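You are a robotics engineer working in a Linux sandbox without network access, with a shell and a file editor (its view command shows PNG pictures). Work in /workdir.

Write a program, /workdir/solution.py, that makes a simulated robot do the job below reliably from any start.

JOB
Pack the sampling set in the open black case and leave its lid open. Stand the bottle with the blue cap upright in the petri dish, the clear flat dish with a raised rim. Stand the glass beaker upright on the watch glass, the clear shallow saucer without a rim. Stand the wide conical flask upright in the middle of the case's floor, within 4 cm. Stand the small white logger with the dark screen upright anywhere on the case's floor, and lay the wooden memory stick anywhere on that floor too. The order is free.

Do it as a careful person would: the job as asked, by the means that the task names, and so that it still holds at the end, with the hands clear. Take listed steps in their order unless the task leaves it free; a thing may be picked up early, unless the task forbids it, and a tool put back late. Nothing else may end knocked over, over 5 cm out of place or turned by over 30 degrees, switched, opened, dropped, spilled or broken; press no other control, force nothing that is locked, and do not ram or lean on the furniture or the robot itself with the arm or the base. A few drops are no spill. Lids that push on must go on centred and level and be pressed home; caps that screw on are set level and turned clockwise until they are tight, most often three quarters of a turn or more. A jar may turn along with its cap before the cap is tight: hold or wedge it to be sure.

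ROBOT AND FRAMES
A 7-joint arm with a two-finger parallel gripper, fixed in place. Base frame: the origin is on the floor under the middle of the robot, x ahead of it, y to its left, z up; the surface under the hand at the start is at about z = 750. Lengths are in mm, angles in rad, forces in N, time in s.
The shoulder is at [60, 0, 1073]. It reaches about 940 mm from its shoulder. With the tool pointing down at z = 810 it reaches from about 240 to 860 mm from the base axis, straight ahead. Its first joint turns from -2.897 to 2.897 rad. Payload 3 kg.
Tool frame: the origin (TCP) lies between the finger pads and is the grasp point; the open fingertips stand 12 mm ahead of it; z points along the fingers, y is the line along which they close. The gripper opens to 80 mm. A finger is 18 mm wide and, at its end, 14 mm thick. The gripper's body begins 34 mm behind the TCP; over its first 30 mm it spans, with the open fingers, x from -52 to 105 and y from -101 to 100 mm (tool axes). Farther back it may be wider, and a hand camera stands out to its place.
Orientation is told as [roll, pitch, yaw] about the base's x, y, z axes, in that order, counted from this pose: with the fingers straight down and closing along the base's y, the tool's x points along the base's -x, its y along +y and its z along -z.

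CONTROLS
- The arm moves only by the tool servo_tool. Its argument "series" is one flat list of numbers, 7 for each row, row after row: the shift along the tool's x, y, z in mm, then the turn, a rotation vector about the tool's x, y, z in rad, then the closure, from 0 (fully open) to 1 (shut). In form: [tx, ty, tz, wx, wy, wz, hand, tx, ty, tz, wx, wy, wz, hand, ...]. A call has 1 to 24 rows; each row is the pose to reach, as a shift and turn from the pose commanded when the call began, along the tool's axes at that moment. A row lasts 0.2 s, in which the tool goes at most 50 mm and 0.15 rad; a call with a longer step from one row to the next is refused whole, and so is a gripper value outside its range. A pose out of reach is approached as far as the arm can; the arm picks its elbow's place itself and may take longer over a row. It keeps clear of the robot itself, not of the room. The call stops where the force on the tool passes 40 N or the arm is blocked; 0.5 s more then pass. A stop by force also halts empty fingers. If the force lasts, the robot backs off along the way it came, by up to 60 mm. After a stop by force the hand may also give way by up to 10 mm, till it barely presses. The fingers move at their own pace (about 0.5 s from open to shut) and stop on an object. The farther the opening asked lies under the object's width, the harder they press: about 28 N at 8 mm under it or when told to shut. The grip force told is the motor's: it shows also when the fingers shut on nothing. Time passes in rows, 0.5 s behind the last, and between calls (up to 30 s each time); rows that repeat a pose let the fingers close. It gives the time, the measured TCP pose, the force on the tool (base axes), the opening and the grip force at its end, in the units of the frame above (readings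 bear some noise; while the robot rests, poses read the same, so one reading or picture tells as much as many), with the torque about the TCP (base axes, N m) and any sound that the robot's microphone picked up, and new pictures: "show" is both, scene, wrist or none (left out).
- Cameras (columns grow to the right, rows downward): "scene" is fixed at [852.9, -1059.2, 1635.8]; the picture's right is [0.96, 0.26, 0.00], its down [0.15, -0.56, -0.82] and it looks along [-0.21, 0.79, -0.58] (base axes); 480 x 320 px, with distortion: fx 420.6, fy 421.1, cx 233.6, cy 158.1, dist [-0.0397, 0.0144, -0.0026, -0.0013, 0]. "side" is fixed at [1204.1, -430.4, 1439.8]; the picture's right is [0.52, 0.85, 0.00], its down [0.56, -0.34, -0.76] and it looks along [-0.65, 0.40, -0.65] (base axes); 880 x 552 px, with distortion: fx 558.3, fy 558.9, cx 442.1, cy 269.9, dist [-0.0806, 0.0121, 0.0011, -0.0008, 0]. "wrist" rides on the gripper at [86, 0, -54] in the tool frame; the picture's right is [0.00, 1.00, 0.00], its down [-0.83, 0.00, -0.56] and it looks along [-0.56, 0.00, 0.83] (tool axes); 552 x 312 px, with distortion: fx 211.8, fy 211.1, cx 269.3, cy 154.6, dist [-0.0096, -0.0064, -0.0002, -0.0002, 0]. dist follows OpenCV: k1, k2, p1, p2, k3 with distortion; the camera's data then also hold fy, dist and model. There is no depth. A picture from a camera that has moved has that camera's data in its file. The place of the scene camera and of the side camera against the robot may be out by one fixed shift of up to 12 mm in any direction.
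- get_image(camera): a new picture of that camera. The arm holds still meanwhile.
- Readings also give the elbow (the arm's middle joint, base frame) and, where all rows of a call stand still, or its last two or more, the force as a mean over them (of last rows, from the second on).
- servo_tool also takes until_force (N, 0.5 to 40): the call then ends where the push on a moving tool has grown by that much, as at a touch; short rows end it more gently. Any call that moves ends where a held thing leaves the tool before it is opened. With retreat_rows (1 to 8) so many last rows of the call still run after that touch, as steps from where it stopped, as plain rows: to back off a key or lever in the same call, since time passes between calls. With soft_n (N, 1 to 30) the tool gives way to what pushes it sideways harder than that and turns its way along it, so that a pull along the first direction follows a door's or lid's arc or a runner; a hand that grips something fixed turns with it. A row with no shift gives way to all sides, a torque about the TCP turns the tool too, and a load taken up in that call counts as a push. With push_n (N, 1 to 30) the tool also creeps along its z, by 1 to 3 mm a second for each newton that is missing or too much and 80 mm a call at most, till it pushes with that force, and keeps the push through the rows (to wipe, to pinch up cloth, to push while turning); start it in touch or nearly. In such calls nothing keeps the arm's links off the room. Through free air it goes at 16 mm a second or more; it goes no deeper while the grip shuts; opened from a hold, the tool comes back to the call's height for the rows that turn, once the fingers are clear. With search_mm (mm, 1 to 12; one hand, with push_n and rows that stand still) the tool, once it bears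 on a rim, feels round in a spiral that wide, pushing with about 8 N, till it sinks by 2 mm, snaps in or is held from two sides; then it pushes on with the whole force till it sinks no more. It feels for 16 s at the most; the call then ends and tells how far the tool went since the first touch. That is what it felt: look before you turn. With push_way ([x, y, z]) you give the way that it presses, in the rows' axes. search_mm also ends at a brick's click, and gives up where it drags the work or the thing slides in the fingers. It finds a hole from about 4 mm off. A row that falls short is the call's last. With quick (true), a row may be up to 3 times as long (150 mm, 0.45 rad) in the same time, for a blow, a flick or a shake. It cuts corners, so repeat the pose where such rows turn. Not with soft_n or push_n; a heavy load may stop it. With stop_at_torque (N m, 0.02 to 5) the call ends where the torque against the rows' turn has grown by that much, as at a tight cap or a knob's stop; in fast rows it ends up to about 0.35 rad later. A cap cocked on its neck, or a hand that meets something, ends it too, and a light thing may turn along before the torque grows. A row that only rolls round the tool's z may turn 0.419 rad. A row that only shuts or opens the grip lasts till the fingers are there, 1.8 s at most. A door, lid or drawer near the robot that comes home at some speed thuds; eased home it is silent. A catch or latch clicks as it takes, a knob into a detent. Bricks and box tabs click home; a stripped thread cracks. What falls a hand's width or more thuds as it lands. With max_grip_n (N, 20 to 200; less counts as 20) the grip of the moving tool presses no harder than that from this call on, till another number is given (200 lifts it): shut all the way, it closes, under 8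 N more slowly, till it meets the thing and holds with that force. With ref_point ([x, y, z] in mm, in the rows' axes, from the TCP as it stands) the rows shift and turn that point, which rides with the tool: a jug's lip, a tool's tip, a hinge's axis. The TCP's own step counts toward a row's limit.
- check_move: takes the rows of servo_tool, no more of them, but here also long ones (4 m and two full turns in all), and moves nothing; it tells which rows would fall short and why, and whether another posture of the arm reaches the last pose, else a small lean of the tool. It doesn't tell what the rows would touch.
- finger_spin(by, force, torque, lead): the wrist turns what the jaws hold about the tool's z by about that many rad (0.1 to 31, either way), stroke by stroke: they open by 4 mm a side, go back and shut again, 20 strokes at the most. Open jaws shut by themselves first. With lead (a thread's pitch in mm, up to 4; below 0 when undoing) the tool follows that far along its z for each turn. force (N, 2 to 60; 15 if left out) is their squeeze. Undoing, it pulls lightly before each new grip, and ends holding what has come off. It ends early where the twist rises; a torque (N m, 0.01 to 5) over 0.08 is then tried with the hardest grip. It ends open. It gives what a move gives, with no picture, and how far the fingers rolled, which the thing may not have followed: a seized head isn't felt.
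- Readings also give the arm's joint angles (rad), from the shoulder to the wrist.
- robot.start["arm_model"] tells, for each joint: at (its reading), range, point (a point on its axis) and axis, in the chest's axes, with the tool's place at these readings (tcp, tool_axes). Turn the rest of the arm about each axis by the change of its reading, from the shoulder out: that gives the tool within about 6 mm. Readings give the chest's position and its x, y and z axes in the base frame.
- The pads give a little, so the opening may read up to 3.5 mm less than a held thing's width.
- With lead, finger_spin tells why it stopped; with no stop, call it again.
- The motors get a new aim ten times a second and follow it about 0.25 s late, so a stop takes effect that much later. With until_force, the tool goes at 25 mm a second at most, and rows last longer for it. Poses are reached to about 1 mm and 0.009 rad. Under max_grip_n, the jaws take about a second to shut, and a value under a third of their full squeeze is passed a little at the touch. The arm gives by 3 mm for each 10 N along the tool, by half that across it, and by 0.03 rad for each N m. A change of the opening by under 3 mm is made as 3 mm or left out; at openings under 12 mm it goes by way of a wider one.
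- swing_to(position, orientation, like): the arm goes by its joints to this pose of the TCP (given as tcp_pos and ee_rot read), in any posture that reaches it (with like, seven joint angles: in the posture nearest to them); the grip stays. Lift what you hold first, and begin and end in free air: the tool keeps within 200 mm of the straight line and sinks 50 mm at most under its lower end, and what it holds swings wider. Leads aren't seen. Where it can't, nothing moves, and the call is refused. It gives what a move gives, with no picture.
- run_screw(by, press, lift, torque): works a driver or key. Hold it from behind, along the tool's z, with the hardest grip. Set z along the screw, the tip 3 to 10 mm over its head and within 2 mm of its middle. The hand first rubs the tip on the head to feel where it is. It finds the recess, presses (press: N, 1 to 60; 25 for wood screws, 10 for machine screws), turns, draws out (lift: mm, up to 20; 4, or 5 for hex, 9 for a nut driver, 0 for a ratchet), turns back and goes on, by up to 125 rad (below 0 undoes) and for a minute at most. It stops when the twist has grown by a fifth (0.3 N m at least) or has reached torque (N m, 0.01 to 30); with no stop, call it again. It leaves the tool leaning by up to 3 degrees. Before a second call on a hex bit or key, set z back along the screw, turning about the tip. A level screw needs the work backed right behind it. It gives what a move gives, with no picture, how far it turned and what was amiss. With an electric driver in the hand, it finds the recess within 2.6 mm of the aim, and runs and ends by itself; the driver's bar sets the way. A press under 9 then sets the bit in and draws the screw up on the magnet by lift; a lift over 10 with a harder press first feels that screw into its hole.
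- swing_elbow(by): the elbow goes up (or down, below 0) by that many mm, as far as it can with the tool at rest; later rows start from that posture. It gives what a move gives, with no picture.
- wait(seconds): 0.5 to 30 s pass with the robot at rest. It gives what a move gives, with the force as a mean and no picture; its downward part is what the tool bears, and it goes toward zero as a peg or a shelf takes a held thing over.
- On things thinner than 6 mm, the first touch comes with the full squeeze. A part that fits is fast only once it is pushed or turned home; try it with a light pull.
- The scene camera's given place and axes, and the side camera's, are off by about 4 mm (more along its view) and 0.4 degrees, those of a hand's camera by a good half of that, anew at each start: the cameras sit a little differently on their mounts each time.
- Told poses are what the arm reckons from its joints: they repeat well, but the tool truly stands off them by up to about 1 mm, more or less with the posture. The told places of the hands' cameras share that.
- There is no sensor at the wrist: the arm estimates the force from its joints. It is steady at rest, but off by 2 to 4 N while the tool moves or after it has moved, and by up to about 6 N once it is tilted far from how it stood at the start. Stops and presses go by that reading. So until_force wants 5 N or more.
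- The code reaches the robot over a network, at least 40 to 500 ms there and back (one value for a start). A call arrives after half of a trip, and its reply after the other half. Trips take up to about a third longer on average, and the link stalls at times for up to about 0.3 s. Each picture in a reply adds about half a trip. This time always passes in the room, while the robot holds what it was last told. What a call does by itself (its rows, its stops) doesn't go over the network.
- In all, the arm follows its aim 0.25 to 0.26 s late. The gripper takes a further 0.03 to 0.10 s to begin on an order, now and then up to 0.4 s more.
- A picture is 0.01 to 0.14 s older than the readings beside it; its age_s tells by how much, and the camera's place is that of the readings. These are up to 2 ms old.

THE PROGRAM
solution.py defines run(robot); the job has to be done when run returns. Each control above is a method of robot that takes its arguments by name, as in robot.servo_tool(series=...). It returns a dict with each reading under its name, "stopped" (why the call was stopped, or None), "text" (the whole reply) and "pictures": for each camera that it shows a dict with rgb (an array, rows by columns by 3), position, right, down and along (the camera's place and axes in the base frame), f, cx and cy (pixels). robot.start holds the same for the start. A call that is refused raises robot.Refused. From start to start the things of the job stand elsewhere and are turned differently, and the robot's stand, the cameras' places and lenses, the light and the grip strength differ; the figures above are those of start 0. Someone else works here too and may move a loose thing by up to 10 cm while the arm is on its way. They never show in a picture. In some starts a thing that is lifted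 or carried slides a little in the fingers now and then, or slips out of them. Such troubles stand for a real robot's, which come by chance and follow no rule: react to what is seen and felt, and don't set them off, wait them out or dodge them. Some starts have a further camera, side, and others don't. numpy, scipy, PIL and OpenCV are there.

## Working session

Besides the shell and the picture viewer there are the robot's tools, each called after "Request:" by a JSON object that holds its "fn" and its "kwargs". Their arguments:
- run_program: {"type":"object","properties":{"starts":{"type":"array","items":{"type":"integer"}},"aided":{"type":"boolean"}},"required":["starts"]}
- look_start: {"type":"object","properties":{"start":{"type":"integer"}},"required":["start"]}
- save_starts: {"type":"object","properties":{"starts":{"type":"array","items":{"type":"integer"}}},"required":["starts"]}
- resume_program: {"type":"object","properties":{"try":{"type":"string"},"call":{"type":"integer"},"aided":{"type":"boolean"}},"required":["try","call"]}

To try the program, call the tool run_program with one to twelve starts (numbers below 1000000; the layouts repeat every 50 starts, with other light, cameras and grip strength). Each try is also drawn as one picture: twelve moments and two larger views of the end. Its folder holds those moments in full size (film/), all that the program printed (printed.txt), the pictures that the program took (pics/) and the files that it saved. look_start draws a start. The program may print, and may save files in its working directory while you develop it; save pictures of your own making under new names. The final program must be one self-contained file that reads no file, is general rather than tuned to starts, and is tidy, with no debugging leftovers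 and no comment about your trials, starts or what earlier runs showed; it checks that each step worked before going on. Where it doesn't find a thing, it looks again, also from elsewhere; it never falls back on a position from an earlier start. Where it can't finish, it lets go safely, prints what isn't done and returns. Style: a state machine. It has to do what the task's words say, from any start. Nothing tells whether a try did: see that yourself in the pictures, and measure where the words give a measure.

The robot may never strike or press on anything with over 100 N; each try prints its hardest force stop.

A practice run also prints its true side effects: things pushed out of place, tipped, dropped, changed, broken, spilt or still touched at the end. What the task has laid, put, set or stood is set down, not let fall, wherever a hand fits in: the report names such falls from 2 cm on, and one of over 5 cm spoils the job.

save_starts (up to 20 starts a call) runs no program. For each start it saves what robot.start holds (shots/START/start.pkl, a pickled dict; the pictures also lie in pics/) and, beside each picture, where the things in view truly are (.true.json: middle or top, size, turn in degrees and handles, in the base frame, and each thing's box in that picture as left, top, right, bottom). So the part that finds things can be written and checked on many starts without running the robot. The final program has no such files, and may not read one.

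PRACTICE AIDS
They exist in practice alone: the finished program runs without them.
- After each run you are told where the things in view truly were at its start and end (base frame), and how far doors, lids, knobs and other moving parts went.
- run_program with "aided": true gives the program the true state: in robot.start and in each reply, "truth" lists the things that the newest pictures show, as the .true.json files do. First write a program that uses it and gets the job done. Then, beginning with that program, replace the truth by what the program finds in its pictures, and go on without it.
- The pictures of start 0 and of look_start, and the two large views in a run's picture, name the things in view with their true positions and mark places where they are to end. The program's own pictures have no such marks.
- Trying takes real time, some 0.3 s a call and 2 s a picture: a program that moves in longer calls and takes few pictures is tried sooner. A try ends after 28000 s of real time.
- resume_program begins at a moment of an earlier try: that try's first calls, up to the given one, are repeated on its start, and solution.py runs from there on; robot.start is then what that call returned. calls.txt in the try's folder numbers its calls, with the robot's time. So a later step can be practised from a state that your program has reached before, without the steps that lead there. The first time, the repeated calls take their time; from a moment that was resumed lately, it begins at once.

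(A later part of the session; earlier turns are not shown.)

```bash
cd /workdir && cat src/c_view.py src/d_find.py; cat util.py lib.py build.py mont.py; cat solution.py
```

```text
# ---------------------------------------------------------------- pictures

CAMERA_MOUNT = pose(np.array([[0, -0.827, -0.562], [1, 0, 0], [0, -0.562, 0.827]]), (86, 0, -55))


def blur(image, sigma):
    return cv2.GaussianBlur(image, (0, 0), sigma)


class View:
    """One picture with its camera, and the parts of it that the robot itself doesn't cover."""

    def __init__(self, picture, joints, opening, on_wrist):
        self.on_wrist = on_wrist
        self.told = self.frame = pose(np.array([picture[k] for k in ("right", "down", "along")]).T,
                                      picture["position"])
        self.focal = np.array([picture["f"], picture.get("fy", picture["f"])])
        self.centre = np.array([picture["cx"], picture["cy"]])
        self.dist = np.array(picture.get("dist", np.zeros(5)), float)
        self.rgb = np.asarray(picture["rgb"], np.float32)
        self.free = self.unmasked(link_frames(joints), opening)
        grey = self.rgb.mean(2)
        light = (grey > np.percentile(grey, 80)) & (grey < 250) & (self.free > 0)
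        self.white = np.median(self.rgb[light], 0) if light.sum() > 50 else np.full(3, 200.0)
        self.white *= max(1.0, 150 / self.white.mean())
        self.grey = grey / self.white.mean()

    @property
    def eye(self):
        return self.frame[:3, 3]

    def unmasked(self, frames, opening):
        hand = hand_balls(opening)[:-3]
        centres, radii = apply(frames[7], hand[:, :3]), hand[:, 3] + 1.5
        if not self.on_wrist:
            arm, arm_radii = arm_balls(frames)
            trunk = np.vstack([segment(SHOULDER - 330 * UP, SHOULDER, 6), segment(SHOULDER, frames[2, :3, 3], 5)])
            centres = np.vstack([centres, arm, trunk])
            radii = np.concatenate([radii, arm_radii, np.full(len(trunk), 95.0)])
        free = np.ones(self.rgb.shape[:2], np.float32)
        depth = (centres - self.eye) @ self.frame[:3, 2]
        for pixel, radius, z in zip(self.project(centres), radii, depth):
            if z > 25 and pixel[0] > -5000:
                cv2.circle(free, tuple(int(v) for v in np.round(pixel)), int(radius * self.focal[0] / z + 1), 0, -1)
        free[:2], free[-2:], free[:, :2], free[:, -2:] = 0, 0, 0, 0
        return free

    def project(self, points):
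        """Pixels of the points; those well outside the lens's field land far off the picture."""
        p = (points - self.eye) @ self.frame[:3, :3]
        depth = np.maximum(p[..., 2], 1e-3)
        x, y = p[..., 0] / depth, p[..., 1] / depth
        r = x * x + y * y
        k1, k2, p1, p2, k3 = self.dist
        gain = 1 + r * (k1 + r * (k2 + r * k3))
        bent = np.stack([x * gain + 2 * p1 * x * y + p2 * (r + 2 * x * x),
                         y * gain + 2 * p2 * x * y + p1 * (r + 2 * y * y)], -1)
        return np.where((r < 3)[..., None], self.centre + self.focal * bent, -1e4)

    def on_level(self, pixels, z):
        """Where the pixels' rays meet the level z."""
        matrix = np.array([[self.focal[0], 0, self.centre[0]], [0, self.focal[1], self.centre[1]], [0, 0, 1]])
        flat = cv2.undistortPoints(np.asarray(pixels, float).reshape(-1, 1, 2), matrix, self.dist)[:, 0]
        rays = np.column_stack([flat, np.ones(len(flat))]) @ self.frame[:3, :3].T
        return self.eye + rays * ((z - self.eye[2]) / np.minimum(rays[:, 2], -1e-3))[:, None]

    @staticmethod
    def read(image, pixels):
        """The image's values at the pixels (..., 2), zero outside."""
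        flat = pixels.reshape(-1, 2).astype(np.float32)
        spare = 512 - len(flat) % 512
        rows = np.vstack([flat, np.zeros((spare, 2), np.float32)]).reshape(-1, 512, 2)
        values = cv2.remap(image, rows, None, cv2.INTER_LINEAR).reshape((-1,) + image.shape[2:])
        return values[:len(flat)].reshape(pixels.shape[:-1] + image.shape[2:])

    def sees(self, points, solids=(), pixels=None):
        """Which points lie in the picture, behind neither the robot nor one of the solids."""
        seen = self.read(self.free, self.project(points) if pixels is None else pixels) > 0.99
        for solid in solids:
            if seen.any():
                seen[seen] = ~solid.hides(self.eye, points[seen])
        return seen

    def darkness(self):
        return np.clip((0.62 - blur(self.grey, 0.8)) / 0.3, 0, 1)


class Chart:
    """A level grid of cells round a point, on which pictures are laid flat."""

    def __init__(self, middle, reach, cell):
        self.cell = cell
        steps = np.arange(-round(reach / cell), round(reach / cell) + 1) * cell
        self.xy = np.stack(np.meshgrid(middle[0] + steps, middle[1] + steps), -1)
        self.shape = self.xy.shape[:2]

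    def points(self, z):
        return np.dstack([self.xy, np.full(self.shape, z)])

    def lay(self, view, image, z, solids=()):
        """The image as it falls on the level z, and the cells that the view sees."""
        points = self.points(z)
        pixels = view.project(points)
        return view.read(image, pixels), view.sees(points, solids, pixels).astype(np.float32)

    def gather(self, layer, offsets):
        """For each cell, the sum of the layer at these offsets from it."""
        steps = np.round(np.asarray(offsets)[:, :2] / self.cell).astype(int)
        pad = np.abs(steps).max()
        wide, total = np.pad(layer, pad), np.zeros(self.shape, np.float32)
        for x, y in steps + pad:
            total += wide[y:y + self.shape[0], x:x + self.shape[1]]
        return total

    def peak(self, score):
        at = np.unravel_index(np.argmax(score), self.shape)
        return self.xy[at], float(score[at])


def search_pattern(views, pattern, chart, allowed, count=12):
    """The level poses at which a pattern of (points, weight) best matches the pictures' dark parts."""
    layers = {}
    maps = [view.darkness() - 0.5 for view in views]
    for z in {p[2] for points, _ in pattern for p in points}:
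        laid = [chart.lay(view, image, BENCH_Z + z) for view, image in zip(views, maps)]
        layers[z] = sum(value * seen for value, seen in laid) / (sum(seen for _, seen in laid) + 0.5)
    found = []
    for yaw in np.radians(np.arange(0, 360, 5)):
        score = 0
        for points, weight in pattern:
            turned = points @ turn(2, yaw).T
            for z in set(points[:, 2]):
                score = score + chart.gather(layers[z], turned[points[:, 2] == z]) * weight / len(points)
        (x, y), value = chart.peak(np.where(allowed(yaw), score, -np.inf))
        found.append((value, flat_pose(x, y, BENCH_Z, yaw)))
    return distinct(found, 20, 0.15, count)


def distinct(scored, apart, turned, count):
    """The best of the (score, frame) pairs, leaving out those close to a better one."""
    kept = []
    for score, frame in sorted(scored, key=lambda pair: -pair[0]):
        if len(kept) < count and not any(np.linalg.norm(frame[:3, 3] - other[:3, 3]) < apart
                                         and np.abs(frame[:3, :3] - other[:3, :3]).max() < turned
                                         for _, other in kept):
            kept.append((score, frame))
    return kept


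# ---------------------------------------------------------------- fitting outlines to pictures

def block_edges(block, eye, inset=0.0, spacing=12.0, outline=True, skip_axis=None):
    """Points on a block's edges that face the eye: places, directions, and ways out of the block."""
    local_eye = block.local(eye)
    found = [np.zeros((0, 9))]
    for axis in {0, 1, 2} - {skip_axis}:
        i, j = (axis + 1) % 3, (axis + 2) % 3
        length = block.half[axis] - inset
        for si, sj in grid([-1, 1], [-1, 1]):
            facing = int(si * local_eye[i] > block.half[i]) + int(sj * local_eye[j] > block.half[j])
            if length > 0 and (facing == 1 or (facing == 2 and not outline)):
                rows = np.zeros((int(2 * length / spacing) + 2, 9))
                rows[:, axis], rows[:, 3 + axis] = np.linspace(-length, length, len(rows)), 1
                rows[:, [i, j]], rows[:, [6 + i, 6 + j]] = (si * block.half[i], sj * block.half[j]), (si, sj)
                found.append(rows)
    rows = np.vstack(found)
    rot = block.frame[:3, :3]
    return apply(block.frame, rows[:, :3]), rows[:, 3:6] @ rot.T, rows[:, 6:] @ rot.T


def ring_edges(frame, radius, z, count=48):
    out = ring(1, 0, count) @ frame[:3, :3].T
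    return apply(frame, ring(radius, z, count)), np.cross(frame[:3, 2], out), out


def joined(*edges):
    return tuple(np.vstack(part) for part in zip(*edges))


class Match:
    """For points on a model's edges, the pixels across each edge at which the picture shows it."""

    def __init__(self, view, edges, image, response, reach, solids=()):
        points, along, out = edges
        self.expected = len(points)
        seen = view.sees(points + 0.5 * out, solids)
        points, along, out = points[seen], along[seen], out[seen]
        pixels = view.project(points)
        tangent = view.project(points + along) - pixels
        tangent /= np.linalg.norm(tangent, axis=1, keepdims=True) + 1e-9
        normal = tangent[:, ::-1] * (1, -1)
        normal *= np.where(((view.project(points + out) - pixels) * normal).sum(1) < 0, -1, 1)[:, None]
        steps = np.arange(-2 * reach - 6, 2 * reach + 7) / 2
        across = pixels[:, None] + steps[:, None] * normal[:, None]
        profile = np.mean([view.read(image, across + k * tangent[:, None]) for k in (-1.5, 0, 1.5)], 0)
        strength = response(profile) * (view.read(view.free, across) > 0.99)
        strength = (strength * (1 - 0.4 * (steps / reach) ** 2))[:, 5:-5]
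        rows, best = np.arange(len(points)), np.argmax(strength[:, 1:-1], 1) + 1
        left, top, right = (strength[rows, best + k] for k in (-1, 0, 1))
        shift = steps[5:-5][best] + 0.25 * np.clip((left - right) / np.minimum(left - 2 * top + right, -1e-6), -1, 1)
        self.view, self.points, self.normal = view, points, normal
        self.target = pixels + shift[:, None] * normal
        self.weight = np.clip(top, 0, 1) * (top >= np.maximum(left, right))

    def misses(self, change=np.eye(4)):
        """Pixels by which the points, once moved by the change, lie off what was seen."""
        return ((self.view.project(apply(change, self.points)) - self.target) * self.normal).sum(1)


def slid(profile, k):
    return np.roll(profile, -k, 1)


def step_up(scale):
    """Response to an edge where the image rises on the way out of the model."""
    return lambda p: (slid(p, 2) + slid(p, 3) - slid(p, -2) - slid(p, -3)) / (2 * scale)


def any_step(scale):
    return lambda p: np.abs(step_up(scale)(p))


def line(scale):
    """Response to a thin line that is brighter than both its sides."""
    return lambda p: (p - np.maximum(slid(p, 4), slid(p, -4))) / scale


def robust_step(misses, weight, spreads, soft):
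    """The parameter step that makes misses(step) small, with outliers played down."""
    spreads = np.asarray(spreads, float)
    base = misses(np.zeros(len(spreads)))
    jac = np.column_stack([(misses(1e-3 * row) - base) / 1e-3 for row in np.diag(spreads)])
    step = np.zeros(len(spreads))
    for k in range(6):
        w = weight / (1 + ((base + jac @ step) / (soft * (3 if k < 2 else 1))) ** 2)
        step = -np.linalg.solve(jac.T @ (jac * w[:, None]) + np.eye(len(step)), jac.T @ (w * base))
    return step * spreads


def nudge(frame, step):
    """The change that shifts a frame by step[:3] and turns it about its origin by step[3:]."""
    rot = from_rotvec(step[3:])
    return pose(rot, frame[:3, 3] + step[:3] - rot @ frame[:3, 3])


LEVEL = (20, 20, 0, 0, 0, 0.2)
SLIDE = (20, 20, 0, 0, 0, 0)


def fit(frame, views, matcher, freedom, reaches):
    """Fit a model's frame to the views; also the share of its seen edge points that then agree."""
    free = np.flatnonzero(freedom)
    for reach in reaches:
        matches = [m for view in views for m in matcher(view, frame, reach)]
        weight = np.concatenate([m.weight for m in matches] + [[]])
        if weight.sum() < 3:
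            return frame, 0.0

        def change(step):
            return nudge(frame, np.bincount(free, step, 6))

        def misses(step):
            return np.concatenate([m.misses(change(step)) for m in matches])

        step = robust_step(misses, weight, np.array(freedom)[free], max(0.6, reach / 5))
        agreed = (weight * (np.abs(misses(step)) < 1.2)).sum() / (len(weight) + 10)
        frame = change(step) @ frame
    return frame, float(agreed)


# ---------------------------------------------------------------- finding the workstation and the case

def rectangle(x0, y0, x1, y1, z, count=8):
    corners = [(x0, y0, z), (x1, y0, z), (x1, y1, z), (x0, y1, z), (x0, y0, z)]
    return np.vstack([segment(a, b, count + 1)[:-1] for a, b in zip(corners, corners[1:])])


def lid_points(xs, lengths):
    points = apply(HINGE, grid(xs, -np.array(lengths), [-9]))
    points[:, 2] = np.round(points[:, 2])
    return points


WORKSTATION_PATTERN = [
    (np.vstack([rectangle(-148, -190, 288, -34, 20), segment((-100, -112, 20), (250, -112, 20), 8)]), 1.0),
    (grid([15, 90, 170, 250, 323], [15, 70, 130], [90]), 0.7),
    (np.vstack([segment((-175, -200, 0), (-175, 100, 0), 8), segment((-160, -220, 0), (150, -220, 0), 8),
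                segment((-160, 5, 0), (-40, 5, 0), 4)]), -1.0),
    (grid([-290, -230], [-230, -120, 0, 120], [0]), -0.5),
]
CASE_PATTERN = [
    (np.vstack([rectangle(-133, -113, 133, 113, 20), grid([-60, 60], [-50, 30], [20])]), 1.0),
    (lid_points([-130, -60, 60, 130], [60, 150, 235]), 0.8),
    (np.vstack([segment((-170, 100, 20), (-170, -130, 20), 8), segment((-150, -150, 20), (150, -150, 20), 9),
                segment((170, 100, 20), (170, -130, 20), 8)]), -1.0),
    (np.vstack([lid_points([-170, 170], [60, 150, 235]), lid_points([-120, -60, 0, 60, 120], [280])]), -0.4),
]


def dark_outline(blocks, others=(), inset=15.0):
    """A matcher for the outlines of dark blocks against the light bench."""
    def matcher(view, frame, reach):
        solids = placed(blocks, frame)
        edges = joined(*(block_edges(b, view.eye, inset, skip_axis=2) for b in solids))
        return [Match(view, edges, view.grey, step_up(0.3), reach, solids + list(others))]
    return matcher


def best_dark_fit(views, guesses, matcher):
    """Of the scored guesses, the one that fits best: its frame and its share of agreeing edges."""
    fits = [(score, *fit(frame, views, matcher, LEVEL, (10, 6, 4))) for score, frame in guesses]
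    return max(fits, key=lambda f: 0.5 * f[0] + f[2])[1:]


def find_workstation(views):
    chart = Chart((450, 0), 950, 12)

    def faces_robot(yaw):
        robot = -chart.xy @ turn(2, yaw)[:2, :2]
        return (robot[..., 1] < -350) & (np.linalg.norm(robot, axis=-1) < 1000)

    guesses = search_pattern(views, WORKSTATION_PATTERN, chart, faces_robot)
    return best_dark_fit(views, guesses, dark_outline([KEYBOARD, COMPUTER]))


def find_case(views, workstation):
    chart = Chart((450, 0), 900, 10)
    cells = chart.points(BENCH_Z + 10)
    room = np.min([s.distance(cells) for s in placed([KEYBOARD, COMPUTER, ANALYSER], workstation)], 0)
    allowed = (room > 110) & (np.abs(np.hypot(cells[..., 0], cells[..., 1]) - 650) < 300)
    guesses = search_pattern(views, CASE_PATTERN, chart, lambda yaw: allowed)
    return best_dark_fit(views, guesses, dark_outline([CASE_BODY, LID]))
import pickle,json,glob,cv2,numpy as np
from mont import mont
def truth(s):
    T={}
    for f in glob.glob(f'shots/{s}/pics/*.true.json'):
        for t in json.load(open(f))['things']: T[t['name']]=t
    return T
def start(s): return pickle.load(open(f'shots/{s}/start.pkl','rb'))
def proj(c,P):
    P=np.asarray(P,float)-np.asarray(c['position'])
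    x=P@np.asarray(c['right']);y=P@np.asarray(c['down']);z=P@np.asarray(c['along'])
    x=x/z;y=y/z;k1,k2,p1,p2,k3=c.get('dist',[0]*5);r=x*x+y*y
    g=1+k1*r+k2*r*r
    return np.stack([c['cx']+c['f']*(x*g+2*p1*x*y+p2*(r+2*x*x)),c['cy']+c.get('fy',c['f'])*(y*g+p1*(r+2*y*y)+2*p2*x*y)],-1)
def gam(im,g=0.55): return (255*(im/255.)**g).astype(np.uint8)
def casepose(T):
    p=np.array(T['petri dish']['centre'][:2]);
    if 'tool case' in T:
        t=T['tool case'];return np.array(t.get('centre',t.get('top'))[:2]),np.radians(t['yaw'])
    a=np.radians(T['petri dish']['yaw']-90);R=np.array([[np.cos(a),-np.sin(a)],[np.sin(a),np.cos(a)]])
    return p-R@[-90,68],a
def roomT(s):
    "room frame = base frame of start 8; returns R(3x3),t : base = R@room+t"
    T=truth(s%50) if 'space key' in truth(s%50) else truth(s)
    if 'space key' not in T: return None
    k=np.array(T['space key']['centre']);a=0 if k[1]>400 else -np.pi/4
    R=np.array([[np.cos(a),-np.sin(a),0],[np.sin(a),np.cos(a),0],[0,0,1]])
    return R,k-R@[355,424,771]
def plane(p,o,ex,ey,u0,u1,v0,v1,res=1.,grid=100,g=.6):
    U,V=np.meshgrid(np.arange(u0,u1,res),np.arange(v1,v0,-res))
    P=np.asarray(o)+U[...,None]*np.asarray(ex)+V[...,None]*np.asarray(ey)
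    m=proj(p,P).astype(np.float32);D=P-p['position'];z=D@p['along'];m[(z<.45*np.linalg.norm(D,axis=-1))]=-1
    im=gam(cv2.remap(np.ascontiguousarray(p['rgb'][...,::-1]),m[...,0],m[...,1],cv2.INTER_CUBIC),g)
    if grid:
      for u in range(int(np.ceil(u0/grid)*grid),int(u1),grid):
        x=int((u-u0)/res);im[::4,x]=(0,0,255);cv2.putText(im,str(u),(x+2,im.shape[0]-4),0,.4,(0,255,255),1)
      for v in range(int(np.ceil((v0+1)/grid)*grid),int(v1),grid):
        y=int((v1-v)/res);im[y,::4]=(0,0,255);cv2.putText(im,str(v),(2,y-2),0,.4,(0,255,255),1)
    return im
import build,time,sys,os
from util import *
exec(compile(build.source(),'all','exec'))
np.set_printoptions(suppress=True,linewidth=200,precision=2)
def sviews(s,cams=('scene','side','wrist')):
    d=start(s);return [View(d['pictures'][c],np.array(d['joint angles']),d['opening'],c=='wrist') for c in cams]
def wrap(a): return (a+np.pi)%(2*np.pi)-np.pi
def truecase(s):
    c,a=casepose(truth(s));return flat_pose(c[0],c[1],750,a)
import glob,sys
def source(): return ''.join(open(f).read() for f in sorted(glob.glob('/workdir/src/*.py')))
if __name__=='__main__':
    s=source()
    for extra in sys.argv[1:]: s+='\n\n'+open(extra).read()
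    open('/workdir/solution.py','w').write(s)
import cv2,numpy as np,sys
def mont(files,cols,out,scale=1,labels=None):
    ims=[cv2.imread(f) if isinstance(f,str) else f for f in files]
    ims=[cv2.resize(i,None,fx=scale,fy=scale,interpolation=cv2.INTER_AREA if scale<1 else cv2.INTER_CUBIC) if scale!=1 else i.copy() for i in ims]
    h=max(i.shape[0] for i in ims);w=max(i.shape[1] for i in ims)
    rows=(len(ims)+cols-1)//cols
    M=np.zeros((rows*h,cols*w,3),np.uint8)
    for k,i in enumerate(ims):
        if labels: cv2.putText(i,str(labels[k]),(3,15),0,0.55,(0,255,255),2)
        M[k//cols*h:k//cols*h+i.shape[0],k%cols*w:k%cols*w+i.shape[1]]=i
    cv2.imwrite(out,M)
import numpy as np, pickle, time, os, sys
from scipy.spatial.transform import Rotation as Rot
R0=np.diag([-1.,1,-1])
def rot(r): return Rot.from_euler('xyz',r['ee_rot']).as_matrix()@R0
def orient(yaw,tilt=0):
    return Rot.from_euler('z',yaw).as_matrix()@Rot.from_euler('y',tilt).as_matrix()@R0
def run(robot):
    print(os.getcwd(), os.listdir('.'), os.path.exists('/workdir/util.py'), os.cpu_count())
    log=[]; S={'r':robot.start}
    T={t['name']:t for t in robot.start['truth']}
    print(list(T))
    def go(p,R,hand=0,show='none'):
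        r=S['r'];p0=np.array(r['tcp_pos']);Ra=rot(r)
        d=Ra.T@(np.array(p)-p0);w=Rot.from_matrix(Ra.T@R).as_rotvec()
        n=int(max(1,np.ceil(np.linalg.norm(d)/40),np.ceil(np.linalg.norm(w)/.13)))
        rows=[]
        for i in range(1,n+1): rows+= [*(d*i/n),*(w*i/n),hand]
        t=time.time()
        r=robot.servo_tool(series=[float(x) for x in rows],show=show);S['r']=r;log.append(r)
        print(n,'rows',round(time.time()-t,2),'s t',r['time'],np.round(np.array(r['tcp_pos'])-p,1),np.round(Rot.from_matrix(rot(r).T@R).as_rotvec(),3),r['joint angles'],r['force'],r['stopped'])
        return r
    t=T['tool case'];c=np.array(t.get('centre',t.get('top')));a=np.radians(t['yaw'])
    p=np.array(robot.start['tcp_pos']);p[2]=1150
    r=go(p,orient(0));print(r['text'])
    go([c[0],c[1],1150],orient(0,0.55),show='wrist')
    go([c[0],c[1],1120],orient(0,0.55),show='both')
    log.append(robot.get_image(camera='side'));print(log[-1].keys(),log[-1]['text'])
    for n in ['water bottle','lab beaker','conical flask']:
        q=T[n]['centre']
        go([q[0],q[1],1120],orient(0,0.0))
        go([q[0]+20,q[1],1020],orient(0,0.3),show='wrist')
        go([q[0],q[1],T[n]['foot_top_z'][1]+50],orient(0,0.0),show='wrist')
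        go([q[0],q[1],1120],orient(0,0.0))
    for hand in [0.5,1,0]:
        go([450,0,1120],orient(0,0.0),hand=hand,show='wrist')
    log.append(robot.get_image(camera='side'))
    for y in [-.8,-1.6,-.8,0,.8,1.6,2.4,3.1]:
        go([450,0,1120],orient(y,0.0),show='wrist')
        if y in(1.6,3.1):log.append(robot.get_image(camera='side'))
    print(robot.check_move(series=[0,0,100,0,0,0,0,600,0,0,0,0,0,0])['text'])
    for by in (-60,60): 
        r=robot.swing_elbow(by=by);print(r['text']);S['r']=r
        go([470,0,1120],orient(3.1,0.0));go([450,0,1120],orient(3.1,0.0))
    r=robot.swing_to(position=[450,0,1120],orientation=[0,0,0],like=[0.5,-.3,-.5,2.2,0,1.2,0]);print(r['text']);S['r']=r
    go([470,0,1120],orient(0,0.0));go([450,0,1120],orient(0,0.0));go([550,0,1120],orient(0,0.0));go([450,0,1120],orient(0,0.0))
    pickle.dump(log,open('log.pkl','wb'))
```

View /workdir/start0/pics/000_side.png

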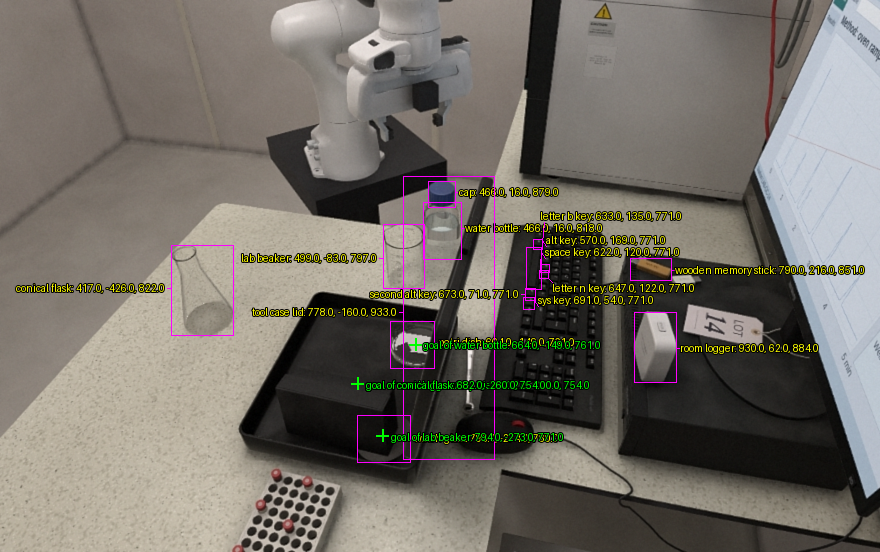

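```bash
cd /workdir && cat shots/0/pics/000_side.true.json | head -120; ls runs/004_start0 runs/004_start0/pics; cat runs/004_start0/printed.txt | cut -c1-260 | head -70
```

```text
{"time_s": 0.0, "things": [{"name": "wooden memory stick", "centre": [790.0, 216.0, 851.0], "size": [21.0, 64.0, 10.0], "yaw": 116.0, "tilt": 0, "foot_top_z": [846.0, 856.0], "box": [630, 258, 671, 280]}, {"name": "tool case", "top": [682.0, -260.0, 754.0], "size": [270.0, 230.0], "yaw": -44.0}, {"name": "room logger", "centre": [930.0, 62.0, 884.0], "size": [68.0, 28.0, 76.0], "yaw": 145.0, "tilt": 0, "foot_top_z": [846.0, 922.0], "box": [634, 312, 676, 382]}, {"name": "water bottle", "centre": [466.0, 16.0, 818.0], "size": [70.0, 70.0, 136.0], "yaw": -41.0, "tilt": 0, "foot_top_z": [750.0, 886.0], "box": [423, 202, 461, 259]}, {"name": "petri dish", "centre": [664.0, -149.0, 761.0], "size": [88.0, 88.0, 14.0], "yaw": 46.0, "tilt": 0, "foot_top_z": [754.0, 768.0], "box": [390, 321, 434, 368]}, {"name": "lab beaker", "centre": [499.0, -83.0, 797.0], "size": [75.0, 71.0, 95.0], "yaw": 38.0, "tilt": 0, "foot_top_z": [750.0, 845.0], "box": [383, 224, 424, 288]}, {"name": "watch glass", "centre": [793.0, -274.0, 760.0], "size": [80.0, 80.0, 11.0], "yaw": 47.0, "tilt": 9, "foot_top_z": [747.0, 773.0], "box": [357, 415, 410, 462]}, {"name": "conical flask", "centre": [417.0, -426.0, 822.0], "size": [84.0, 84.0, 145.0], "yaw": 178.0, "tilt": 0, "foot_top_z": [750.0, 895.0], "box": [171, 245, 233, 335]}, {"name": "cap", "centre": [466.0, 16.0, 879.0], "size": [47.0, 47.0, 26.0], "yaw": -41.0, "tilt": 0, "foot_top_z": [866.0, 892.0], "box": [428, 181, 455, 207]}, {"name": "tool case lid", "centre": [778.0, -160.0, 933.0], "handles": [[792.0, -145.0, 1061.0]], "moves": "turns", "axis": [-0.72, 0.69, 0.0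], "pivot": [768.0, -170.0, 808.0], "now": 100.0, "shut_open": [0.0, 100.0], "box": [403, 176, 494, 459]}, {"name": "space key", "centre": [622.0, 120.0, 771.0], "handles": [[622.0, 120.0, 776.0]], "moves": "slides", "axis": [0.0, 0.0, -1.0], "now": -0.0, "shut_open": [0.0, 3.0], "box": [526, 247, 541, 289]}, {"name": "second alt key", "centre": [673.0, 71.0, 771.0], "handles": [[673.0, 70.0, 776.0]], "moves": "slides", "axis": [0.0, 0.0, -1.0], "now": -0.0, "shut_open": [0.0, 3.0], "box": [525, 288, 535, 300]}, {"name": "alt key", "centre": [570.0, 169.0, 771.0], "handles": [[570.0, 169.0, 776.0]], "moves": "slides", "axis": [0.0, 0.0, -1.0], "now": -0.0, "shut_open": [0.0, 3.0], "box": [533, 239, 542, 249]}, {"name": "sys key", "centre": [691.0, 54.0, 771.0], "handles": [[690.0, 54.0, 776.0]], "moves": "slides", "axis": [0.0, 0.0, -1.0], "now": -0.0, "shut_open": [0.0, 3.0], "box": [523, 297, 534, 309]}, {"name": "letter n key", "centre": [647.0, 122.0, 771.0], "handles": [[647.0, 122.0, 776.0]], "moves": "slides", "axis": [0.0, 0.0, -1.0], "now": -0.0, "shut_open": [0.0, 3.0], "box": [539, 270, 548, 278]}, {"name": "letter b key", "centre": [633.0, 135.0, 771.0], "handles": [[633.0, 135.0, 776.0]], "moves": "slides", "axis": [0.0, 0.0, -1.0], "now": -0.0, "shut_open": [0.0, 3.0], "box": [540, 264, 549, 272]}]}runs/004_start0:
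calls.txt
film
film.png
log.pkl
pics
printed.txt
solution.py

runs/004_start0/pics:
000_scene.json
000_scene.png
000_side.json
000_side.png
000_wrist.json
000_wrist.png
002_wrist.json
002_wrist.png
003_scene.json
003_scene.png
003_wrist.json
003_wrist.png
004_side.json
004_side.png
006_wrist.json
006_wrist.png
008_wrist.json
008_wrist.png
012_wrist.json
012_wrist.png
013_wrist.json
013_wrist.png
017_wrist.json
017_wrist.png
018_wrist.json
018_wrist.png
021_wrist.json
021_wrist.png
023_wrist.json
023_wrist.png
024_wrist.json
024_wrist.png
025_side.json
025_side.png
026_wrist.json
026_wrist.png
028_wrist.json
028_wrist.png
029_wrist.json
029_wrist.png
030_wrist.json
030_wrist.png
032_wrist.json
032_wrist.png
033_wrist.json
033_wrist.png
034_side.json
034_side.png
036_wrist.json
036_wrist.png
037_wrist.json
037_wrist.png
038_side.json
038_side.png
/workdir/runs/004_start0 ['.link', 'solution.py', 'printed.txt', 'pics'] True 2
['wooden memory stick', 'tool case', 'room logger', 'water bottle', 'petri dish', 'lab beaker', 'watch glass', 'conical flask', 'cap', 'tool case lid', 'space key', 'second alt key', 'alt key', 'sys key', 'letter n key', 'letter b key']
3 rows 1.33 s t 1.3 [-0.2 -0.8 -0.4] [0.    0.002 0.   ] [-0.082, -0.442, -0.019, 2.32, -0.007, 1.262, -0.096] [-1.4, -0.6, 0.8] None
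time: 1.3
tcp_pos: [476.7, -42.9, 1149.6]
ee_rot: [0.0, -0.002, 0.0]
force: [-1.4, -0.6, 0.8]
wrist_torque: [0.07, -0.19, 0.01]
opening: 80.0
finger_force: 0.0
joint angles: [-0.082, -0.442, -0.019, 2.32, -0.007, 1.262, -0.096]
elbow: [-0.9, 3.0, 1393.9]
joints allow a turn about the tool's z of: [3.142, -4.538]
chest position: [0.1, 0.0, 1073.1]
chest axes: [[1.0, 0.0, -0.0001], [0.0, 1.0, 0.0], [0.0001, 0.0, 1.0]]
8 rows 3.85 s t 4.1 [-24.   25.   -0.4] [0.002 0.063 0.004] [-0.267, 0.897, -0.152, 0.457, -0.075, 2.246, -0.426] [0.0, -0.4, 1.5] None
2 rows 2.25 s t 5.3 [-23.8  25.3  28.5] [0.003 0.061 0.004] [-0.267, 0.899, -0.152, 0.457, -0.075, 2.246, -0.426] [-0.3, -0.3, 0.8] None
dict_keys(['stopped', 'text', 'taken', 'truth', 'pictures']) taken
8 rows 2.72 s t 9.2 [ 0.7  0.  -2. ] [-0.008  0.004 -0.   ] [0.068, -0.468, -0.023, 2.423, -0.019, 1.183, 0.054] [-0.4, 0.5, 1.1] None
3 rows 2.04 s t 10.6 [-1.3 -0.5  0.8] [ 0.001 -0.004  0.004] [0.07, -0.129, -0.037, 2.311, 0.007, 1.265, 0.028] [0.1, 0.4, -0.2] None
3 rows 2.4 s t 12.2 [0.3 0.8 0.9] [ 0.002 -0.003 -0.005] [0.068, -0.192, -0.028, 2.681, -0.007, 0.656, 0.052] [-1.7, 0.4, 1.0] None
5 rows 2.12 s t 14.1 [-0.7 -0.1 -0.2] [0.002 0.005 0.003] [0.065, -0.473, -0.023, 2.423, -0.01, 1.187, 0.045] [-1.1, 0.8, 1.0] None
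3 rows 1.42 s t 15.7 [-0.2 -0.6 -0.6] [-0.005 -0.007 -0.003] [-0.014, -0.34, -0.155, 2.302, -0.063, 1.183, -0.134] [-0.4, -0.1, 0.6] None
3 rows 2.79 s t 17.2 [0.6 1.5 0.5] [0.003 0.002 0.007] [-0.003, -0.012, -0.155, 2.176, -0.047, 1.274, -0.143] [0.2, -1.0, 0.9] None
4 rows 2.47 s t 19.1 [ 0.4 -0.6 -0.3] [-0.002 -0.002 -0.002] [-0.019, 0.023, -0.168, 2.573, 0.003, 0.548, -0.188] [-0.3, -0.3, 0.8] None
6 rows 2.01 s t 21.2 [-1.7 -0.2 -0.6] [-0.001  0.005 -0.002] [-0.03, -0.351, -0.143, 2.314, -0.054, 1.169, -0.141] [0.6, -0.1, 1.0] None
9 rows 3.46 s t 24.0 [0.2 0.4 0. ] [ 0.002 -0.003  0.002] [-0.281, -0.007, -0.59, 1.948, -0.005, 1.204, -0.871] [-0.1, 0.0, 1.1] None
3 rows 2.27 s t 25.4 [ 0.6 -0.1  0.5] [ 0.003 -0.004 -0.004] [-0.265, 0.272, -0.56, 1.869, -0.08, 1.251, -0.787] [-0.8, 1.1, 0.9] None
3 rows 2.22 s t 27.1 [ 0.6 -0.6 -0.5] [-0.004  0.     0.003] [-0.354, 0.218, -0.527, 2.176, 0.152, 0.778, -0.983] [-0.2, 0.2, 0.3] None
5 rows 2.28 s t 29.1 [-1.3  0.4  0.4] [0.002 0.004 0.002] [-0.33, -0.014, -0.543, 1.955, -0.003, 1.197, -0.873] [0.8, -0.9, -0.5] None
11 rows 3.62 s t 32.2 [ 1.   0.2 -0.8] [-0.004  0.004 -0.004] [-0.002, -0.52, 0.003, 2.461, -0.002, 1.197, 0.005] [-0.3, -1.5, -0.7] None
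1 rows 2.98 s t 33.9 [ 0.1 -0.9  0.2] [ 0.007  0.002 -0.001] [0.0, -0.522, -0.003, 2.459, 0.005, 1.203, -0.003] [0.5, -0.4, -0.2] None
1 rows 2.06 s t 35.6 [-0.1  0.1 -0.1] [-0.003 -0.004  0.003] [0.0, -0.52, 0.002, 2.457, -0.002, 1.206, -0.002] [-0.4, -0.2, 0.7] None
7 rows 2.84 s t 38.5 [ 0.  -0.2 -0.2] [-0.002 -0.003 -0.003] [-0.154, -0.524, 0.133, 2.457, 0.072, 1.21, 0.738] [0.6, -0.3, -0.8] None
7 rows 3.1 s t 40.8 [0.4 0.3 0.1] [ 0.003  0.    -0.002] [-0.309, -0.543, 0.269, 2.459, 0.147, 1.211, 1.473] [-1.5, -1.1, 0.3] None
7 rows 2.77 s t 43.3 [-0.3 -0.2 -0.1] [ 0.004 -0.002  0.008] [-0.148, -0.527, 0.127, 2.461, 0.072, 1.204, 0.73] [-0.6, 0.7, 1.2] None
7 rows 3.03 s t 45.7 [0.2 0.1 0.2] [-0.007 -0.002 -0.003] [0.003, -0.52, 0.0, 2.457, -0.007, 1.206, 0.009] [0.2, -0.3, 0.7] None
7 rows 2.84 s t 48.0 [0.1 0.1 0.2] [ 0.001 -0.002  0.001] [0.157, -0.525, -0.136, 2.457, -0.073, 1.208, -0.735] [-1.1, -1.0, 1.1] None
7 rows 2.54 s t 50.5 [-0.1 -0.2 -0.3] [-0.004  0.002 -0.001] [0.312, -0.546, -0.272, 2.461, -0.148, 1.21, -1.468] [-1.8, -0.3, 0.2] None
7 rows 2.63 s t 53.3 [ 0.1 -0.1 -0.1] [-0.004 -0.     0.   ] [0.473, -0.574, -0.408, 2.456, -0.229, 1.225, -2.197] [0.6, 1.2, 0.3] None
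6 rows 2.3 s t 55.5 [0.2 0.5 0. ] [0.002 0.003 0.003] [0.62, -0.607, -0.525, 2.445, -0.307, 1.257, -2.829] [-1.8, 0.4, -0.4] None
would fall short: row 2 (row 2: the arm is stretched; short by 220.0 mm and 0.0 rad; no clear posture reaches the last pose from here)
time: 58.0
tcp_pos: [450.2, 0.1, 1120.0]
ee_rot: [0.001, -0.003, 3.099]
force: [-0.9, 0.1, 0.8]
wrist_torque: [0.13, 0.08, -0.02]
opening: 80.0
finger_force: 0.1
joint angles: [1.107, -0.88, -0.864, 2.412, -0.634, 1.435, -2.532]
elbow: [22.1, -215.0, 1316.0]
chest position: [0.0, -0.1, 1073.1]
chest axes: [[1.0, 0.0, 0.0], [0.0, 1.0, 0.0], [0.0, 0.0, 1.0]]
1 rows 0.87 s t 59.0 [0.  0.5 0.7] [0.002 0.007 0.   ] [1.147, -0.824, -0.909, 2.358, -0.625, 1.414, -2.553] [-0.4, -1.6, 0.2] None
1 rows 0.94 s t 60.1 [-0.3 -1.2  0.1] [-0.    -0.005  0.   ] [1.091, -0.883, -0.857, 2.421, -0.635, 1.422, -2.536] [-0.4, 0.4, 0.4] None
time: 61.8
tcp_pos: [449.5, -0.4, 1120.0]
ee_rot: [0.0, 0.007, 3.1]
force: [-0.3, -0.8, 0.5]
wrist_torque: [0.19, 0.06, -0.12]
opening: 80.0
finger_force: 0.1
joint angles: [0.625, -0.621, -0.532, 2.456, -0.319, 1.246, -2.819]
elbow: [-18.0, -108.1, 1371.2]
chest position: [0.0, 0.1, 1073.1]
chest axes: [[1.0, 0.0, 0.0], [0.0, 1.0, 0.0], [0.0, 0.0, 1.0]]
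1 rows 1.27 s t 62.8 [ 0.1 -0.1 -0.2] [ 0.002 -0.     0.   ] [0.651, -0.546, -0.562, 2.396, -0.298, 1.236, -2.841] [-0.1, -0.8, 0.3] None
1 rows 0.78 s t 63.8 [ 0.5  0.6 -0.9] [ 0.004 -0.003 -0.   ] [0.628, -0.614, -0.532, 2.45, -0.318, 1.25, -2.817] [-0.6, -0.8, 1.3] None
time: 68.8
tcp_pos: [450.0, -0.3, 1120.0]
```

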